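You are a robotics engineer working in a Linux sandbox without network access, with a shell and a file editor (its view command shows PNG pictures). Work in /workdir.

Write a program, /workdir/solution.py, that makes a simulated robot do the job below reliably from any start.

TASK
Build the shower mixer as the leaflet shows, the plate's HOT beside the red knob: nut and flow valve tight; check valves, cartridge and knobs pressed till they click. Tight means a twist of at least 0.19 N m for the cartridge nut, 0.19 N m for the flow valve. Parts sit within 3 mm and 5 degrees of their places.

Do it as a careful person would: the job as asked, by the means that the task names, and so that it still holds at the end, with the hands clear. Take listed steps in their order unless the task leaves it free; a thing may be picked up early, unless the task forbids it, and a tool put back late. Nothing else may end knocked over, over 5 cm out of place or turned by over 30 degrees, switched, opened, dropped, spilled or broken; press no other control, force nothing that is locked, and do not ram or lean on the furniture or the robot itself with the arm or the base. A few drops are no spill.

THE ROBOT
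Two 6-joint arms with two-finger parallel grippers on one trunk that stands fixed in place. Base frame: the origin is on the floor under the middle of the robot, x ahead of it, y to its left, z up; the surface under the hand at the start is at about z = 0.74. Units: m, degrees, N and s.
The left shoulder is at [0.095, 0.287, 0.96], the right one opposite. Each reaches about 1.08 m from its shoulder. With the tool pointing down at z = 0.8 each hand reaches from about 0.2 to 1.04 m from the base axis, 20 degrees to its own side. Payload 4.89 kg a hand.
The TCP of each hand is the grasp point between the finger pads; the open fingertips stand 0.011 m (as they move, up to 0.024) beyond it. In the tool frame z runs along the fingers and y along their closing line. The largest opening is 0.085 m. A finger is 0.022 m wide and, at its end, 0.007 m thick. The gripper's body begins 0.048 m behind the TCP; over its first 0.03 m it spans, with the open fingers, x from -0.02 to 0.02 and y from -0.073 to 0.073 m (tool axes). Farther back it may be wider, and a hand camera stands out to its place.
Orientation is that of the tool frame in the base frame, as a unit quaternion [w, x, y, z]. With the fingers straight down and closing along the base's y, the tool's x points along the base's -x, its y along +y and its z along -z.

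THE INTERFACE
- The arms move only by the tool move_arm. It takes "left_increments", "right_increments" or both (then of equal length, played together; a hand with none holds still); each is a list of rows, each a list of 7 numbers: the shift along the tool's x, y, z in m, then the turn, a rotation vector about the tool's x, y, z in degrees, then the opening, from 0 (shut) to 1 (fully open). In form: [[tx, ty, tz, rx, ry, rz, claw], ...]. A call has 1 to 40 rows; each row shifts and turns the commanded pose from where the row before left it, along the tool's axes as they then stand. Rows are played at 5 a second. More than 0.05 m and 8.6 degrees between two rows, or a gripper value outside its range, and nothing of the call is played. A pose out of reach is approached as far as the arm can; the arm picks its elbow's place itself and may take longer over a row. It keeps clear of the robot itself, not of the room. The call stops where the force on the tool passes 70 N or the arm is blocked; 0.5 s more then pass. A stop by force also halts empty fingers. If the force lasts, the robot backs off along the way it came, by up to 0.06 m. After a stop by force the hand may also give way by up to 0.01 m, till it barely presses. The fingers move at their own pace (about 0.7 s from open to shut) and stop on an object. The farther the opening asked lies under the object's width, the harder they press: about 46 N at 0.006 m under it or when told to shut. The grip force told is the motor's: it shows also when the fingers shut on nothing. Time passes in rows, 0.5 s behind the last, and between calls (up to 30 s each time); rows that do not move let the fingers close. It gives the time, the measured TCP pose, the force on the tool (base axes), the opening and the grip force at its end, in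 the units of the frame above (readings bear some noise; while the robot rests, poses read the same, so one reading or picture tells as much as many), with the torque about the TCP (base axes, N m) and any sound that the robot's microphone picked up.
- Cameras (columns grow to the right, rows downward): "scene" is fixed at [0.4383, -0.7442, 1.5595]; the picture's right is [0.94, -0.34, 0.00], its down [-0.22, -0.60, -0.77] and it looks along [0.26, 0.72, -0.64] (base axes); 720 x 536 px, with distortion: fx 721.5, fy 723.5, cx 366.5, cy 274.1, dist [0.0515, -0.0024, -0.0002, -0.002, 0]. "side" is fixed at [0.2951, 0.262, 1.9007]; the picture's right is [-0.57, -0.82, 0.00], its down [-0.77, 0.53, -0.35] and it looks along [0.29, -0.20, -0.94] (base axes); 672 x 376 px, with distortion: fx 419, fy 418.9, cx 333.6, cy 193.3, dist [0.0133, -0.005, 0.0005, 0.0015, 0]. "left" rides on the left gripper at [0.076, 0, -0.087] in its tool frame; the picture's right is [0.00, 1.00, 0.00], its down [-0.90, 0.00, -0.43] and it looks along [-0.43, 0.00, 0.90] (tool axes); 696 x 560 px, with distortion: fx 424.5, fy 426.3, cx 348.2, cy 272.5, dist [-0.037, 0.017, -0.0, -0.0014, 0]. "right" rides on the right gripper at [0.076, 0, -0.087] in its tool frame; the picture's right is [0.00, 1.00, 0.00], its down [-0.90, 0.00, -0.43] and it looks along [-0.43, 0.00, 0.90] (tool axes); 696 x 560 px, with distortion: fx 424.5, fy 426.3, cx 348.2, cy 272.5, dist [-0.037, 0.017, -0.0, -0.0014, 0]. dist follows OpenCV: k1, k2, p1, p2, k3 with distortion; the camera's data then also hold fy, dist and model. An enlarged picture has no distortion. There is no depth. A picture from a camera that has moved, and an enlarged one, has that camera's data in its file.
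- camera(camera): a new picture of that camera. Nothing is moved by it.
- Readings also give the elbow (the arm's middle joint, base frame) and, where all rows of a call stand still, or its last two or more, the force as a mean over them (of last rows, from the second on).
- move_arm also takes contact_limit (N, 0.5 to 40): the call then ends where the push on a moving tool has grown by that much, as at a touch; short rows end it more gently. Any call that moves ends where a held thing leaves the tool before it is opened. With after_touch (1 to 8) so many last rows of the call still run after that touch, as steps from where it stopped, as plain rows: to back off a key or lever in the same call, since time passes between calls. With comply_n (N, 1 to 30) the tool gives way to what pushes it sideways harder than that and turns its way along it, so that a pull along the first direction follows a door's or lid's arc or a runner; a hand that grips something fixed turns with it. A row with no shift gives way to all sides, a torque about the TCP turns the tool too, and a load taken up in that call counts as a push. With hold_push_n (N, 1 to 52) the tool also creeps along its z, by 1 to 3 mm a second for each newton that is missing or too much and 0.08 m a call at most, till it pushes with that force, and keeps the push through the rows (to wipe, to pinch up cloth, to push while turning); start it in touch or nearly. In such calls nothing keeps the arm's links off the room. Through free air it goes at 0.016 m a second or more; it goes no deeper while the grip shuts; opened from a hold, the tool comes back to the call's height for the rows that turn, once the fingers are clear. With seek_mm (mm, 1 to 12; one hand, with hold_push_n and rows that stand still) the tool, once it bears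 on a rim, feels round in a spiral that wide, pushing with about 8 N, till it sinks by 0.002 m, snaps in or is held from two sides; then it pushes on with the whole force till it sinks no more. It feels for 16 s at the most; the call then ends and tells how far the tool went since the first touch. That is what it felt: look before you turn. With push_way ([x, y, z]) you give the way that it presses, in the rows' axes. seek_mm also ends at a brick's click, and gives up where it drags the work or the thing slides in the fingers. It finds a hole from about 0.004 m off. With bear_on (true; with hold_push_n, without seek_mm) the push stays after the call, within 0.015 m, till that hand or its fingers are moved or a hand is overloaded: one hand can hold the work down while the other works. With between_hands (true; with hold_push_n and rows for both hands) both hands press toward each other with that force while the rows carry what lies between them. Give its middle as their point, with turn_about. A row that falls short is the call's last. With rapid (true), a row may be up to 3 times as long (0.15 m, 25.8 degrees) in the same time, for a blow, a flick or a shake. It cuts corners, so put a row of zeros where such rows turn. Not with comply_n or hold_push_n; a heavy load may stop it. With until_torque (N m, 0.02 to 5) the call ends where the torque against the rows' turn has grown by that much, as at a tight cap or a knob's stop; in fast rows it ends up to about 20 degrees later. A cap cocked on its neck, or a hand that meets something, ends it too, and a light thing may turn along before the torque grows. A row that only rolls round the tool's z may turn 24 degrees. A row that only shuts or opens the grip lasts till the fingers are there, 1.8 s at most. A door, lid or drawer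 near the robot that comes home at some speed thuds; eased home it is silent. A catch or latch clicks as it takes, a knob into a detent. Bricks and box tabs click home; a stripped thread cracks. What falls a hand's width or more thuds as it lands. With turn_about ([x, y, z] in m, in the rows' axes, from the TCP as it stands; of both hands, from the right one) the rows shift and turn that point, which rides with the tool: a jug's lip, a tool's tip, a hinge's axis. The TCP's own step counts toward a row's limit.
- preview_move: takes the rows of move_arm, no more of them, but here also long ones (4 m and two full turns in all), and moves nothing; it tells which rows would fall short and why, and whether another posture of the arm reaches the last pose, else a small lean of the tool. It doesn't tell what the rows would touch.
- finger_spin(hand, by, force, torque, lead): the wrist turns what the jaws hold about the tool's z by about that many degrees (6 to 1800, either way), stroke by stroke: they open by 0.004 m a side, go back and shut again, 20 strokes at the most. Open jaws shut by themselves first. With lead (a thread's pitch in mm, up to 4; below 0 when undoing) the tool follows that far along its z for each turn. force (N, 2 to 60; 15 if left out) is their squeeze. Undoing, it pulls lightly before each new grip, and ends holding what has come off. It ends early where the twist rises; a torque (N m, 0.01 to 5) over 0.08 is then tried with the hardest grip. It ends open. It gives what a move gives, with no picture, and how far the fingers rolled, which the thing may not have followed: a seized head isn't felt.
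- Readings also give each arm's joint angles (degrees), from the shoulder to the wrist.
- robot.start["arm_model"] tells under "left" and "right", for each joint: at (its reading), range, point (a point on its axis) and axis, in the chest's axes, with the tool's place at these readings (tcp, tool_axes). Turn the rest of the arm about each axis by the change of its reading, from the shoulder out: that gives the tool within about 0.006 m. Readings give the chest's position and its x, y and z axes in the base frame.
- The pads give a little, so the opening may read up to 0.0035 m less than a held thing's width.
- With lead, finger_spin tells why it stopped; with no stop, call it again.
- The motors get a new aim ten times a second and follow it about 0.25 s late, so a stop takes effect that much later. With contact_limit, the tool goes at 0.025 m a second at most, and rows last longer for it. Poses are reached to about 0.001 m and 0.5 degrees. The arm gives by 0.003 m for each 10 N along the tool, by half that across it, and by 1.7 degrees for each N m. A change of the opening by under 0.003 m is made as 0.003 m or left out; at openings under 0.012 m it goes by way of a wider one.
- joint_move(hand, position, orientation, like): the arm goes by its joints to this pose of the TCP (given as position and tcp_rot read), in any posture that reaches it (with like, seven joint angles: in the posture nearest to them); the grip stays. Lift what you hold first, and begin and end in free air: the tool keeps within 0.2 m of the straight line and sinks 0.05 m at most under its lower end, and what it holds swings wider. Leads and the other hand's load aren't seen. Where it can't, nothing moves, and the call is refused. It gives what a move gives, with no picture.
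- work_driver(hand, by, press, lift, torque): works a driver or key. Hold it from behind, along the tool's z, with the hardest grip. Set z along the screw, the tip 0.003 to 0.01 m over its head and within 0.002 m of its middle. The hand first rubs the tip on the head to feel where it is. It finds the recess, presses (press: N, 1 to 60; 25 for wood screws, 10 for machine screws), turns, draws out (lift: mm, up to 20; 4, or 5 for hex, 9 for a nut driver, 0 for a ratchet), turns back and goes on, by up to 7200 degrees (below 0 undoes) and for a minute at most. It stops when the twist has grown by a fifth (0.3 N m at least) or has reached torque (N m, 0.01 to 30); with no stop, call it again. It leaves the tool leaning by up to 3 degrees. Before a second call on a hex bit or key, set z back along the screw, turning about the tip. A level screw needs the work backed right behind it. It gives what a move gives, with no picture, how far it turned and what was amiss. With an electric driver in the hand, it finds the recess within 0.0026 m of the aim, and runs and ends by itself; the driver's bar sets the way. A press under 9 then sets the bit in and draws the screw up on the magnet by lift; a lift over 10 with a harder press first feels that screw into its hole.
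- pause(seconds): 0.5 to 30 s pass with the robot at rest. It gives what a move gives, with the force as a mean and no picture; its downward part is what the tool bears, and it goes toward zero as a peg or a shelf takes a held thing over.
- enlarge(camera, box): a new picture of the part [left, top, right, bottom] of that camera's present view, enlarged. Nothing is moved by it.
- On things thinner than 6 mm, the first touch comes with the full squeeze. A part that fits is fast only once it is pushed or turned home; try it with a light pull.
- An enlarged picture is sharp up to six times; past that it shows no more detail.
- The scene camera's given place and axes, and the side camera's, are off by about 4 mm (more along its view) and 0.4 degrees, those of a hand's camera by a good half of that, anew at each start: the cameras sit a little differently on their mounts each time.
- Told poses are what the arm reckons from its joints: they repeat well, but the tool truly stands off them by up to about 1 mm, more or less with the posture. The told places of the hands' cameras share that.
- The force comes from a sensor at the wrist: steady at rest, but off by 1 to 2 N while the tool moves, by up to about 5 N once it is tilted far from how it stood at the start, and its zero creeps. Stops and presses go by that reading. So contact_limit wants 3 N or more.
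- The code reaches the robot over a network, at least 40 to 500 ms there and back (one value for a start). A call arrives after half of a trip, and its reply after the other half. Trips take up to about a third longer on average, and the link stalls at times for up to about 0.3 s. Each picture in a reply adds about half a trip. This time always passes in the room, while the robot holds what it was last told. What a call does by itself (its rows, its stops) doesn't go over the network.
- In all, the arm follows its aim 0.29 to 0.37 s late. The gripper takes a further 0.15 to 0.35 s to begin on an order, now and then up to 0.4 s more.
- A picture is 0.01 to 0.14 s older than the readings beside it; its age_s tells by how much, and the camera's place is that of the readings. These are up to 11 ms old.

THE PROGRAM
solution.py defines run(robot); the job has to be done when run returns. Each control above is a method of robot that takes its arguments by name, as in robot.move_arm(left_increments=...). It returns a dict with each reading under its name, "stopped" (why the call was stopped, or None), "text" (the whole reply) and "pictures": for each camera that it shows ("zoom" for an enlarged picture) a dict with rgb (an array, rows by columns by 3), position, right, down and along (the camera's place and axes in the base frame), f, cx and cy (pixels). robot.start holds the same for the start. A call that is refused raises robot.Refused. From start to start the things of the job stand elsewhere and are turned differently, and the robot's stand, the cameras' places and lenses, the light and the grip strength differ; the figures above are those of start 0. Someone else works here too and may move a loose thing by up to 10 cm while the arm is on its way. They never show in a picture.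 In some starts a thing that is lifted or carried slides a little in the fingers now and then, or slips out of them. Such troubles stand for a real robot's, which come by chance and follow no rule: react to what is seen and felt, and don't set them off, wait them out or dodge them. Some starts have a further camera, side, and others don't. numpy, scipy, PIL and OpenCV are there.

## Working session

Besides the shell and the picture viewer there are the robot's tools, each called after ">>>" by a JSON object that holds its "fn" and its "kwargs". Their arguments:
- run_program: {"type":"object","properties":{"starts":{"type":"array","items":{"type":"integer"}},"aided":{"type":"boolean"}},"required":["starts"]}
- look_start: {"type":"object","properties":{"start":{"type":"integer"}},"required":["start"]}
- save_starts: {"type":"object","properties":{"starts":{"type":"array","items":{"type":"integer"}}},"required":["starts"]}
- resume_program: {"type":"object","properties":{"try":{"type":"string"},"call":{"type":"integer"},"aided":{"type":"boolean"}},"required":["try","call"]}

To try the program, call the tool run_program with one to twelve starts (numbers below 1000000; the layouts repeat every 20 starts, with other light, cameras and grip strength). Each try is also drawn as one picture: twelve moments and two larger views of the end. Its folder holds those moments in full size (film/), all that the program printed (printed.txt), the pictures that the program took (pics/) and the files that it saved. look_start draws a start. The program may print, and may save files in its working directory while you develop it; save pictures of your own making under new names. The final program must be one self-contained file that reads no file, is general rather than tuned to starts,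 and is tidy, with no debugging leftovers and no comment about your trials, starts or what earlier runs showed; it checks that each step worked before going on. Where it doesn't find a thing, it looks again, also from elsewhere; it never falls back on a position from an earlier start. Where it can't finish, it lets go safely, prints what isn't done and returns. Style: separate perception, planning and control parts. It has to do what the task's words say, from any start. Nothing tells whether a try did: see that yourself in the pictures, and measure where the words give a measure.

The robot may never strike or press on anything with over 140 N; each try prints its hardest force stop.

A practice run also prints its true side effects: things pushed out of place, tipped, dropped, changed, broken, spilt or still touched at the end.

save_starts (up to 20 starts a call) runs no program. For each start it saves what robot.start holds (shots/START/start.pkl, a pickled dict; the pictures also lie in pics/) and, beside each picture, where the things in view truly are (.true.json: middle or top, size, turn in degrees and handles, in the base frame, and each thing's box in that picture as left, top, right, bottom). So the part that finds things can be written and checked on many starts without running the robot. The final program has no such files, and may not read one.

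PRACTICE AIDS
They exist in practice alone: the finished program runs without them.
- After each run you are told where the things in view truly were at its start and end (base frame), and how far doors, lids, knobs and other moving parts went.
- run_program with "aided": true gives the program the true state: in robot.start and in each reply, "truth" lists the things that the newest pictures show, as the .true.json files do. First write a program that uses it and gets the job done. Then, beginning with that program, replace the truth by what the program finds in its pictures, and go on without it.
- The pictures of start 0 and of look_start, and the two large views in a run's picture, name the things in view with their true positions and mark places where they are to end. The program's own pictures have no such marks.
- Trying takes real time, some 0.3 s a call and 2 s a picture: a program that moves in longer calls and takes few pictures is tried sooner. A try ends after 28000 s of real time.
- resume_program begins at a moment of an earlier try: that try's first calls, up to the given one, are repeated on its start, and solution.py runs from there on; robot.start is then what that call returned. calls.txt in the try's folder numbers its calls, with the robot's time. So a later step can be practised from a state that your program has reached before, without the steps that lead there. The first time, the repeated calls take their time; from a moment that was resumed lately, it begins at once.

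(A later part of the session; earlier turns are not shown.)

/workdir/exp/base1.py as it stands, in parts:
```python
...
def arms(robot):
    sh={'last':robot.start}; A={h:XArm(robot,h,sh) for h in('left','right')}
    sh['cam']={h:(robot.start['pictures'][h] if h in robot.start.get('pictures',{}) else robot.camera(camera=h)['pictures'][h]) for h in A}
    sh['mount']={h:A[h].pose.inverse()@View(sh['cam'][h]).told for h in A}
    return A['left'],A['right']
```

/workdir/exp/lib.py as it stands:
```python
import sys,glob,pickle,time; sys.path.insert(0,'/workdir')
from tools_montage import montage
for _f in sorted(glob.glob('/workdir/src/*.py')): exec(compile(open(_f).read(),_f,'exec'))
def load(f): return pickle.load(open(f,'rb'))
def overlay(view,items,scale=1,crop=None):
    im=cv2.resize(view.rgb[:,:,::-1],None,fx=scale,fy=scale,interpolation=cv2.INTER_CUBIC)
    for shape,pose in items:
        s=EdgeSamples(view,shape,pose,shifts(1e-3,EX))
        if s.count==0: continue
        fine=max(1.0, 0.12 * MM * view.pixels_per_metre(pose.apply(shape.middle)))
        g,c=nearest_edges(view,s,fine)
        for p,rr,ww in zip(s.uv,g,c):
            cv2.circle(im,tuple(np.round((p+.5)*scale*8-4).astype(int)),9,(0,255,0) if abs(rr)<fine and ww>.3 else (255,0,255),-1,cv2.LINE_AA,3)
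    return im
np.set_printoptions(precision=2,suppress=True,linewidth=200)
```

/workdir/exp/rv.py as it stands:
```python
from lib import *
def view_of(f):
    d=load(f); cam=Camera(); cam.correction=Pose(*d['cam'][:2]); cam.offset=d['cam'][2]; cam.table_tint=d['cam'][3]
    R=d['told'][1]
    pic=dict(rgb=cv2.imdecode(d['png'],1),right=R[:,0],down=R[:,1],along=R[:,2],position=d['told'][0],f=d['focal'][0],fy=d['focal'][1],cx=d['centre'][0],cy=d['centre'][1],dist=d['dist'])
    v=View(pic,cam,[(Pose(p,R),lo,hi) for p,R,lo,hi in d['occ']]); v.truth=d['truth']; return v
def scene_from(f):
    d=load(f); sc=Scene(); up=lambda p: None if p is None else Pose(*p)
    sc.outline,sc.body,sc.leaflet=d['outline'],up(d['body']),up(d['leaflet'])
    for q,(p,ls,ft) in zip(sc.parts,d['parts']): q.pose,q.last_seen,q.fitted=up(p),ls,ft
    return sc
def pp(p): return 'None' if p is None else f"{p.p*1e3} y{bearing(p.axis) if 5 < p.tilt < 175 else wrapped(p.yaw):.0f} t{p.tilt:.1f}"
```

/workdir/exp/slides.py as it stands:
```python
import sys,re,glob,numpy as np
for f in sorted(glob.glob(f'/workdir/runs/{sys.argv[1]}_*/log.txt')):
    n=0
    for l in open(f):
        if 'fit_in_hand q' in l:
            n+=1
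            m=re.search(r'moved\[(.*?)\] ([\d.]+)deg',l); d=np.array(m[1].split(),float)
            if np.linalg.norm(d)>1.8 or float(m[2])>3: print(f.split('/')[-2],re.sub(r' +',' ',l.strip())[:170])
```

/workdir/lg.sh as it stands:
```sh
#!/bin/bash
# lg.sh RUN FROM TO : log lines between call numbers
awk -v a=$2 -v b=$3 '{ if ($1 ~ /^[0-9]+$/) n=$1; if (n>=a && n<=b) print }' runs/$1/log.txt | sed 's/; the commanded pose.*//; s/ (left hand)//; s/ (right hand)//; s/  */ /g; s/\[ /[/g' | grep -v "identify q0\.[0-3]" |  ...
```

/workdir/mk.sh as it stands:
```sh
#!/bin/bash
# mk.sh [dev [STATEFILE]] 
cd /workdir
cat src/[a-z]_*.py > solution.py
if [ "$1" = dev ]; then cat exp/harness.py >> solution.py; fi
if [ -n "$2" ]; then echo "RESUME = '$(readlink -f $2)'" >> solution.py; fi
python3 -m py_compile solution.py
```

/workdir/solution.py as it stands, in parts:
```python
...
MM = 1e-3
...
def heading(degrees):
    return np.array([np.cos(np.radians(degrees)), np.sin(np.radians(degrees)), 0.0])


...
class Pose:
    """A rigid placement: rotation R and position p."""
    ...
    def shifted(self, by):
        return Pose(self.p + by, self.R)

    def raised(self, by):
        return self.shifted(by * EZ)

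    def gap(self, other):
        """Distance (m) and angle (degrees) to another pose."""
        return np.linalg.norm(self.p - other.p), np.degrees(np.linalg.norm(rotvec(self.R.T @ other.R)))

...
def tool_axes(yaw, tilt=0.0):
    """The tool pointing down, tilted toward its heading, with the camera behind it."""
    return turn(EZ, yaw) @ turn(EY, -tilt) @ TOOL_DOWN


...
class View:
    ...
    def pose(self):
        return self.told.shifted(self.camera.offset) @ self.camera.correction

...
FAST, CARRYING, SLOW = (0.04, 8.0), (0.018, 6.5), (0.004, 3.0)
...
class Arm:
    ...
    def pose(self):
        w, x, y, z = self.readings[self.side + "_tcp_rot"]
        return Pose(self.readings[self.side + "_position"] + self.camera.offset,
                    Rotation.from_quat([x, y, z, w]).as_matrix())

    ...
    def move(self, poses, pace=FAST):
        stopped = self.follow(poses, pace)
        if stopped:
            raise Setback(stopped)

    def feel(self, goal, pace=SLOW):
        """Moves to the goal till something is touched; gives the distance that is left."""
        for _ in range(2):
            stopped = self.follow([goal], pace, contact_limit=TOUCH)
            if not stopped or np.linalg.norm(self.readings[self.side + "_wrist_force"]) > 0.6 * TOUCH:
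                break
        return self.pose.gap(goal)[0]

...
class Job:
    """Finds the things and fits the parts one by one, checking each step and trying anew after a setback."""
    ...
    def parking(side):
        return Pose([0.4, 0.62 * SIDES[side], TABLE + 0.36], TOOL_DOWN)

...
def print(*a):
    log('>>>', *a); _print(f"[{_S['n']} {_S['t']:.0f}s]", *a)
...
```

View /workdir/tmp/m.png

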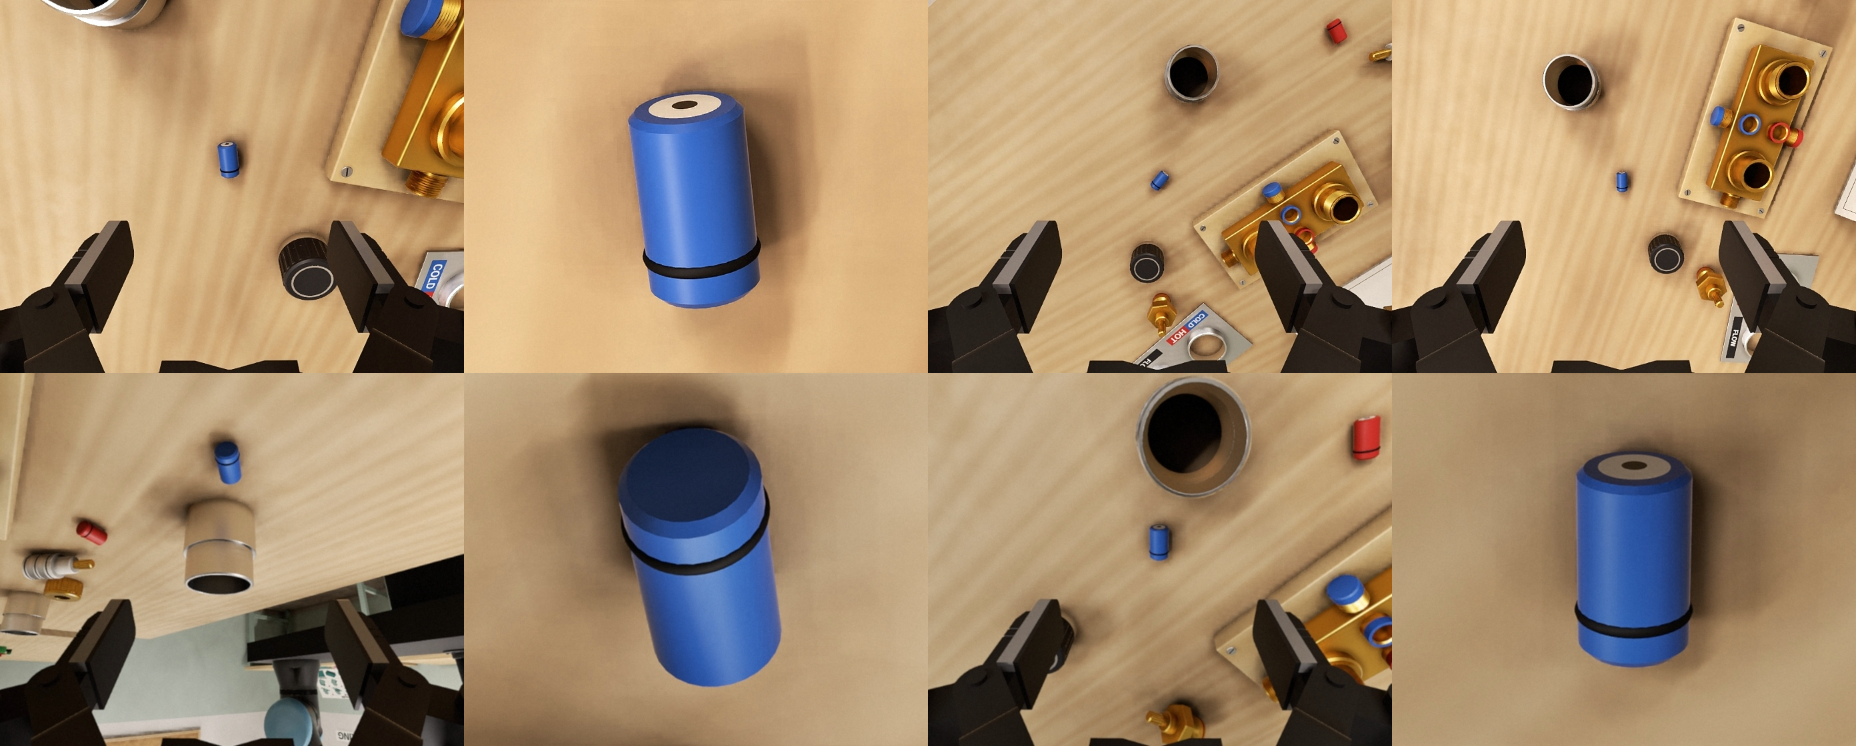

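```bash
cd /workdir && ./lg.sh 016_start15 326 356 190 | grep -v "^3[0-9][0-9] .*wait<"; echo; ./lg.sh 016_start10 308 322 190 | grep -v "wait<"; echo; ./lg.sh 016_start12 156 160 190;  ./lg.sh 016_start15 163 165 190; python3 exp/slides.py 016 | cut -c1-190
```

```text
327 885s r take<handle<fit incr=2 p[729.8 -233.5 845.6] y24 t0 F[-0.5 -0.4 -0.9] w73.3 
328 890s r feel<take<handle incr=22 limi=4.0 p[729.7 -233.9 764.1] y24 t0 F[0.2 -0.5 0.4] w73.3 
331 902s r travel<insert<handle incr=33 p[651.6 57.6 885.5] y4 t0 F[0.7 0.1 -2.3] w58.8 
332 903s r feel<insert<handle incr=2 limi=4.0 p[651.9 57.1 885.6] y4 t0 F[0.7 -0.3 -1.9] w58.8 
 fit f0333_078_fit_in_hand q0.77 [654.1 9.3 861.3] y4 t0.2 moved[-0.6 0.1 0. ] 0.2deg truth cover plate d[0.1 0.3 -3.7] y-86.0 t0
 fit f0334_079_body_shift q0.83 [654.4 9.3 739.9] y4 t0.0 moved[-0.3 0.1 -0.1] 0.1deg 
335 906s r feel<insert<handle incr=3 limi=4.0 p[652.8 56.7 878.3] y4 t0 F[0.2 -0.2 -2.1] w58.8 
336 908s r feel<engage<insert incr=23 limi=4.0 p[653. 56.3 862.4] y4 t0 F[0.9 0. -2.8] w58.8 @ 11: touch
341 929s r insert<handle<fit incr=9 p[653.9 58.5 877.9] y2 t3 F[0.3 0.4 -3.2] w58.8 
342 930s r feel<insert<handle incr=3 limi=4.0 p[652.8 56.4 885.2] y4 t1 F[0.6 -0.8 -3.4] w58.8 
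 fit f0343_080_fit_in_hand q0.74 [654.9 8.5 861.2] y14 t11.1 moved[0.3 0.1 -0. ] 11.7deg truth cover plate d[-0.6 0.6 -3.9] y-83.0 t11
 fit f0344_081_body_shift q0.83 [654.6 9.3 739.8] y4 t0.0 moved[-0.1 0.1 -0.2] 0.1deg 
345 933s r feel<insert<handle incr=5 limi=4.0 p[650.6 55.8 882.3] y2 t6 F[1. -0.2 -2. ] w58.8 @ 4: touch
346 935s r feel<insert<handle incr=3 limi=4.0 p[649.8 55.4 880.5] y2 t9 F[0.7 -0.8 -2.3] w58.8 @ 3: touch
347 938s r feel<engage<insert incr=24 limi=4.0 p[649.9 55.7 859.8] y2 t10 F[0.7 -0.4 -2.1] w58.8 @ 13: touch
348 939s r feel<engage<insert incr=13 limi=4.0 p[649.5 55.2 858.7] y1 t11 F[0. -0.4 -3.1] w58.8 @ 3: touch
353 965s r insert<handle<fit incr=9 p[650.9 58.3 877.6] y0 t10 F[0.5 -2.9 -3.9] w58.4 
354 967s r feel<insert<handle incr=4 limi=4.0 p[649.8 56.8 886.7] y1 t12 F[0.3 -0.8 -3.3] w58.4 
 fit f0355_082_fit_in_hand q0.72 [655.3 10.4 859.1] y1 t8.1 moved[1.2 0.6 -2.3] 8.9deg truth cover plate d[-0.3 0.4 -4. ] y-82.0 t8
>>> cover plate: it will not go in as it is held
356 973s r travel<put_down<put_aside incr=24 p[555.2 293.1 794.4] y41 t11 F[1.1 0.1 -2.3] w58.4 

308 890s r travel<approach<fit incr=2 p[399.6 -619.8 1100.7] y-0 t0 F[0.7 -0.1 -0.9] w84.6 
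309 899s r travel<approach<fit incr=40 p[838.2 -266.7 890. ] y-4 t0 F[0.5 -0.1 -1.2] w84.6 
310 902s r travel<approach<fit incr=9 p[932. -193.2 843.5] y-5 t0 F[0.3 -0.3 -0.9] w84.6 
 fit f0312_064_identify q0.81 [951.3 -238.6 740. ] y-155 t0.0 moved[0.3 0. 0. ] 0.1deg truth cover plate d[-0.7 -0.6 -4. ] y115.0 t0
 plan cover plate at [951.3 -238.6 740. ] y-155 t0.0: right cost2.1 fits=True grip58.8 grasp [931.1 -195. 763.7] y-5 t0 goal [722.1 37.1 814. ] y-1 t0.0 cpu0.2
314 905s r take<handle<fit incr=2 p[931.4 -194.8 843.6] y-5 t0 F[-0.1 -0.1 -1. ] w72.9 
315 910s r feel<take<handle incr=22 limi=4.0 p[931.6 -194.7 763.7] y-5 t0 F[0.3 -0.3 -0.4] w72.9 
318 921s r travel<insert<handle incr=33 p[725. -13.2 888.6] y149 t1 F[6.2 -7.6 1.1] w58.5 
319 923s r feel<insert<handle incr=3 limi=4.0 p[721.3 -11.4 885.7] y149 t0 F[6. -8.3 3.1] w58.5 
 fit f0320_065_fit_in_hand q0.22 [721.8 36.7 860.7] y-2 t1.6 moved[-0.2 -0.1 -1.2] 2.0deg truth cover plate d[-30.3 10.6 -5.3] y-117.0 t24
 fit f0320_066_fit_in_hand q0.52 [734.4 28.6 854.2] y149 t24.4 moved[11.4 -7.5 -8. ] 24.2deg truth cover plate d[-18.7 3.3 -12.1] y-117.0 t24
>>> cover plate: it will not go in as it is held
321 929s r travel<put_down<put_aside incr=24 p[477.8 9.4 778.2] y71 t1 F[-0.1 0. -1.3] w58.1 
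322 930s r travel<put_down<put_aside incr=2 p[482.8 11.9 776.5] y69 t0 F[0.2 -0.4 -2. ] w57.7 

156 389s l take<handle<fit incr=2 p[563.4 -66.9 875.3] y-50 t0 F[-0.5 0. 0.1] w31.5 
157 394s l feel<take<handle incr=20 limi=4.0 p[563.7 -67.1 801.7] y-50 t0 F[-0.2 0.1 0.4] w31.5 
158 395s l wait<open<grasp incr=1 p[563.7 -67.1 801.8] y-50 t0 F[-0.2 0. 0.4] w18.0 
159 396s l wait<grasp<take incr=2 p[563.7 -67.1 801.8] y-50 t0 F[0. -0.2 0.4] w18.0 
160 403s l travel<insert<handle incr=29 p[807.7 129.6 882.2] y1 t0 F[-1.9 -1.1 0.4] w10.0 
>>> cartridge: it slipped out of the fingers
163 359s l wait<open<grasp incr=1 p[353.8 -56.4 765.4] y33 t50 F[0.5 0. 0.2] w26.0 
164 360s l wait<grasp<take incr=2 p[353.8 -56.4 765.4] y33 t50 F[0.6 -0.1 0.3] w26.0 
165 362s l travel<put_down<handle incr=21 p[381. -52.2 791. ] y24 t27 F[0. 0.6 -0.5] w0.0 @ 7: the held thing left the tool
>>> cartridge: it slipped out of the fingers
016_start10 fit f0143_029_fit_in_hand q0.52 [527.2 202.6 751.1] y120 t3.7 moved[-0.9 1. -0.7] 3.8deg truth thermostat cartridge d[-0.5 0.7 0.1] y-60.0 t0
016_start10 fit f0244_048_fit_in_hand q0.71 [721. -11.9 815.3] y179 t0.5 moved[-0.4 -0.3 -3.6] 0.4deg truth flow valve d[-0.7 0.1 0.3] y89.0 t0
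016_start10 fit f0320_066_fit_in_hand q0.52 [734.4 28.6 854.2] y149 t24.4 moved[11.4 -7.5 -8. ] 24.2deg truth cover plate d[-18.7 3.3 -12.1] y-117.0 t24
016_start10 fit f0324_067_fit_in_hand q0.24 [528.1 14.5 750.8] y-78 t1.5 moved[-1.5 -5. -1.4] 3.4deg truth cover plate d[ 7. 36.6 -8.2] y156.0 t16
016_start10 fit f0324_068_fit_in_hand q0.52 [523. 4. 747.9] y65 t15.7 moved[ -6.2 -14.8 -4.4] 15.7deg truth cover plate d[ 2.3 26.8 -11.2] y156.0 t16
016_start12 fit f0145_029_fit_in_hand q0.55 [555.6 -72.4 751.5] y-140 t4.2 moved[-1.6 -0.9 -0.1] 4.4deg truth thermostat cartridge d[-1.3 -0.8 0.4] y40.0 t0
016_start12 fit f0193_037_fit_in_hand q0.56 [587. 316.4 751.7] y-120 t4.0 moved[-1. -1.2 -0.7] 4.1deg truth thermostat cartridge d[-0.6 -1.5 -0.4] y168.0 t0
016_start15 fit f0285_066_fit_in_hand q0.75 [651.5 58.3 856.6] y-41 t0.3 moved[-0.4 0.9 -4.6] 0.3deg truth trim sleeve d[-0.4 1.2 0.6] y-107.0 t0
016_start15 fit f0343_080_fit_in_hand q0.74 [654.9 8.5 861.2] y14 t11.1 moved[ 0.3 0.1 -0. ] 11.7deg truth cover plate d[-0.6 0.6 -3.9] y-83.0 t11
016_start15 fit f0355_082_fit_in_hand q0.72 [655.3 10.4 859.1] y1 t8.1 moved[ 1.2 0.6 -2.3] 8.9deg truth cover plate d[-0.3 0.4 -4. ] y-82.0 t8
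016_start15 fit f0358_083_fit_in_hand q0.78 [591.5 261.6 749.7] y47 t1.0 moved[ 1.7 1.3 -1.2] 3.0deg truth cover plate d[-0.4 0.6 -3.3] y-43.0 t1
016_start18 fit f0155_036_fit_in_hand q0.48 [531.2 -5.7 752.3] y80 t4.5 moved[ 0.2 1.9 -0.3] 4.4deg truth thermostat cartridge d[0.4 1.7 0.1] y-89.0 t0
016_start5 fit f0183_042_fit_in_hand q0.58 [678.2 166.5 750.9] y-120 t3.9 moved[-0.9 -1.2 -0.8] 3.8deg truth thermostat cartridge d[-0.5 -1.4 -0.2] y49.0 t0
```

```bash
cd /workdir && cat src/[a-h]_*.py > solution.py && cat >> solution.py <<'E'

def run(robot):
    job = Job(robot); rng = np.random.default_rng(0)
    np.set_printoptions(precision=1, suppress=True, linewidth=250)
    arm = job.arms['right']; arm.move([job.parking('right')])
    arm = job.arms['left']
    for k in range(9):
        goal = Pose([rng.uniform(.6,.72), rng.uniform(0,.15), 1.04], tool_axes(rng.uniform(-40,40)))
        arm.move([goal.shifted(0.06*heading(rng.uniform(0,360))), goal], CARRYING)
        out = [f"{k%3}"]
        def go(h, pace=SLOW):
            g = goal.raised(-h*MM); arm.feel(g, pace); e = (arm.pose.p - g.p)*1e3
            out.append(f"{h}:{e}{arm.pose.gap(g)[1]:.1f}")
        go(2); go(8)
        if k % 3 == 0: go(24, (0.002, 3))
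        if k % 3 == 1: go(14, (0.002, 3)); go(20, (0.002, 3)); go(24, (0.002, 3))
        if k % 3 == 2: go(20, (0.002, 3)); go(20); go(20); go(24, (0.002, 3))
        print(' '.join(out))
E
```

```text
(no output)
```

>>> {"fn": "run_program", "kwargs": {"starts": [15], "aided": true}}

```text
start 15: the program ran to its end; ended at 97 s after 52 calls; force stops 0; side effects: none; picture: runs/017_start15/film.png
truly, at the start (base frame, m): trim sleeve middle [0.665, 0.195, 0.769], turned -105.0 degrees; trim sleeve middle [0.633, 0.298, 0.769], turned 40.0 degrees; cover plate middle [0.749, -0.278, 0.747], turned -66.0 degrees; red check valve middle [0.517, 0.037, 0.747], turned 141.0 degrees; blue check valve middle [0.471, -0.125, 0.747], turned -35.0 degrees; thermostat cartridge middle [0.444, -0.021, 0.753], turned 4.0 degrees; cartridge nut middle [0.567, 0.206, 0.751], turned -43.0 degrees; flow valve middle [0.541, -0.203, 0.759], turned 122.0 degrees; temperature knob middle [0.759, 0.259, 0.757], turned -119.0 degrees; flow knob middle [0.529, -0.291, 0.757], turned -23.0 degrees
truly, at the end (base frame, m): trim sleeve middle [0.665, 0.195, 0.769], turned -105.0 degrees; trim sleeve middle [0.633, 0.298, 0.769], turned 40.0 degrees; cover plate middle [0.749, -0.278, 0.747], turned -66.0 degrees; red check valve middle [0.517, 0.037, 0.747], turned 141.0 degrees; blue check valve middle [0.471, -0.125, 0.747], turned -35.0 degrees; thermostat cartridge middle [0.444, -0.021, 0.753], turned 4.0 degrees; cartridge nut middle [0.567, 0.206, 0.751], turned -43.0 degrees; flow valve middle [0.541, -0.203, 0.759], turned 122.0 degrees; temperature knob middle [0.759, 0.259, 0.757], turned -119.0 degrees; flow knob middle [0.529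, -0.291, 0.757], turned -23.0 degrees; leaflet middle [0.951, 0.042, 0.873], turned -84.0 degrees
0 2:[ 0.3 -0.2 -0.3]0.6 8:[0.2 0.  0.3]0.5 24:[0.2 0.1 0.2]0.4
1 2:[-0.3  0.2 -0.1]0.4 8:[ 0.1 -0.   0. ]0.4 14:[-0.3 -0.1 -0.2]0.5 20:[ 0.6 -0.2 -0.2]0.4 24:[0.3 1.  0.7]0.4
2 2:[-0.1 -0.1  0.2]0.5 8:[-0.2  0.   0.2]0.4 20:[-0.1 -0.1  0.2]0.5 20:[-0.3 -0.4 -0.8]0.5 20:[1.2 0.5 0.2]0.5 24:[-0.9  0.2  0.4]0.4
0 2:[0.  0.6 0.1]0.1 8:[-0.7 -0.6  0. ]0.1 24:[0.9 0.3 0.5]0.1
1 2:[ 0.  -0.6  0.6]0.4 8:[ 0.4  0.5 -0.7]0.3 14:[-0.7 -0.2  0.3]0.4 20:[0.8 0.6 0.3]0.4 24:[-0.6 -0.1  0.2]0.5
2 2:[ 0.1  0.4 -0.2]0.4 8:[ 0.3 -0.1 -0.1]0.4 20:[ 0.4 -0.4  0.3]0.3 20:[-0.3 -0.  -0.7]0.4 20:[-0.5  0.1  0.2]0.4 24:[ 0.4 -0.2  0.1]0.3
0 2:[ 0.2  0.3 -0.1]0.3 8:[-0.2 -0.7 -0.3]0.5 24:[0.9 0.3 0. ]0.3
1 2:[ 0.1 -0.5 -0.1]0.4 8:[-0.4  0.6  0.1]0.4 14:[ 0.8  0.4 -0.2]0.5 20:[-0.4 -0.3  0.5]0.4 24:[-0.3  0.  -0.6]0.2
2 2:[-0.2  0.1 -0.2]0.3 8:[-0.   0.1 -0.2]0.5 20:[ 0.3  0.1 -0.4]0.5 20:[ 0.3 -0.  -0.4]0.3 20:[0.3 0.1 0.5]0.5 24:[-0.6 -0.3  0. ]0.3
```

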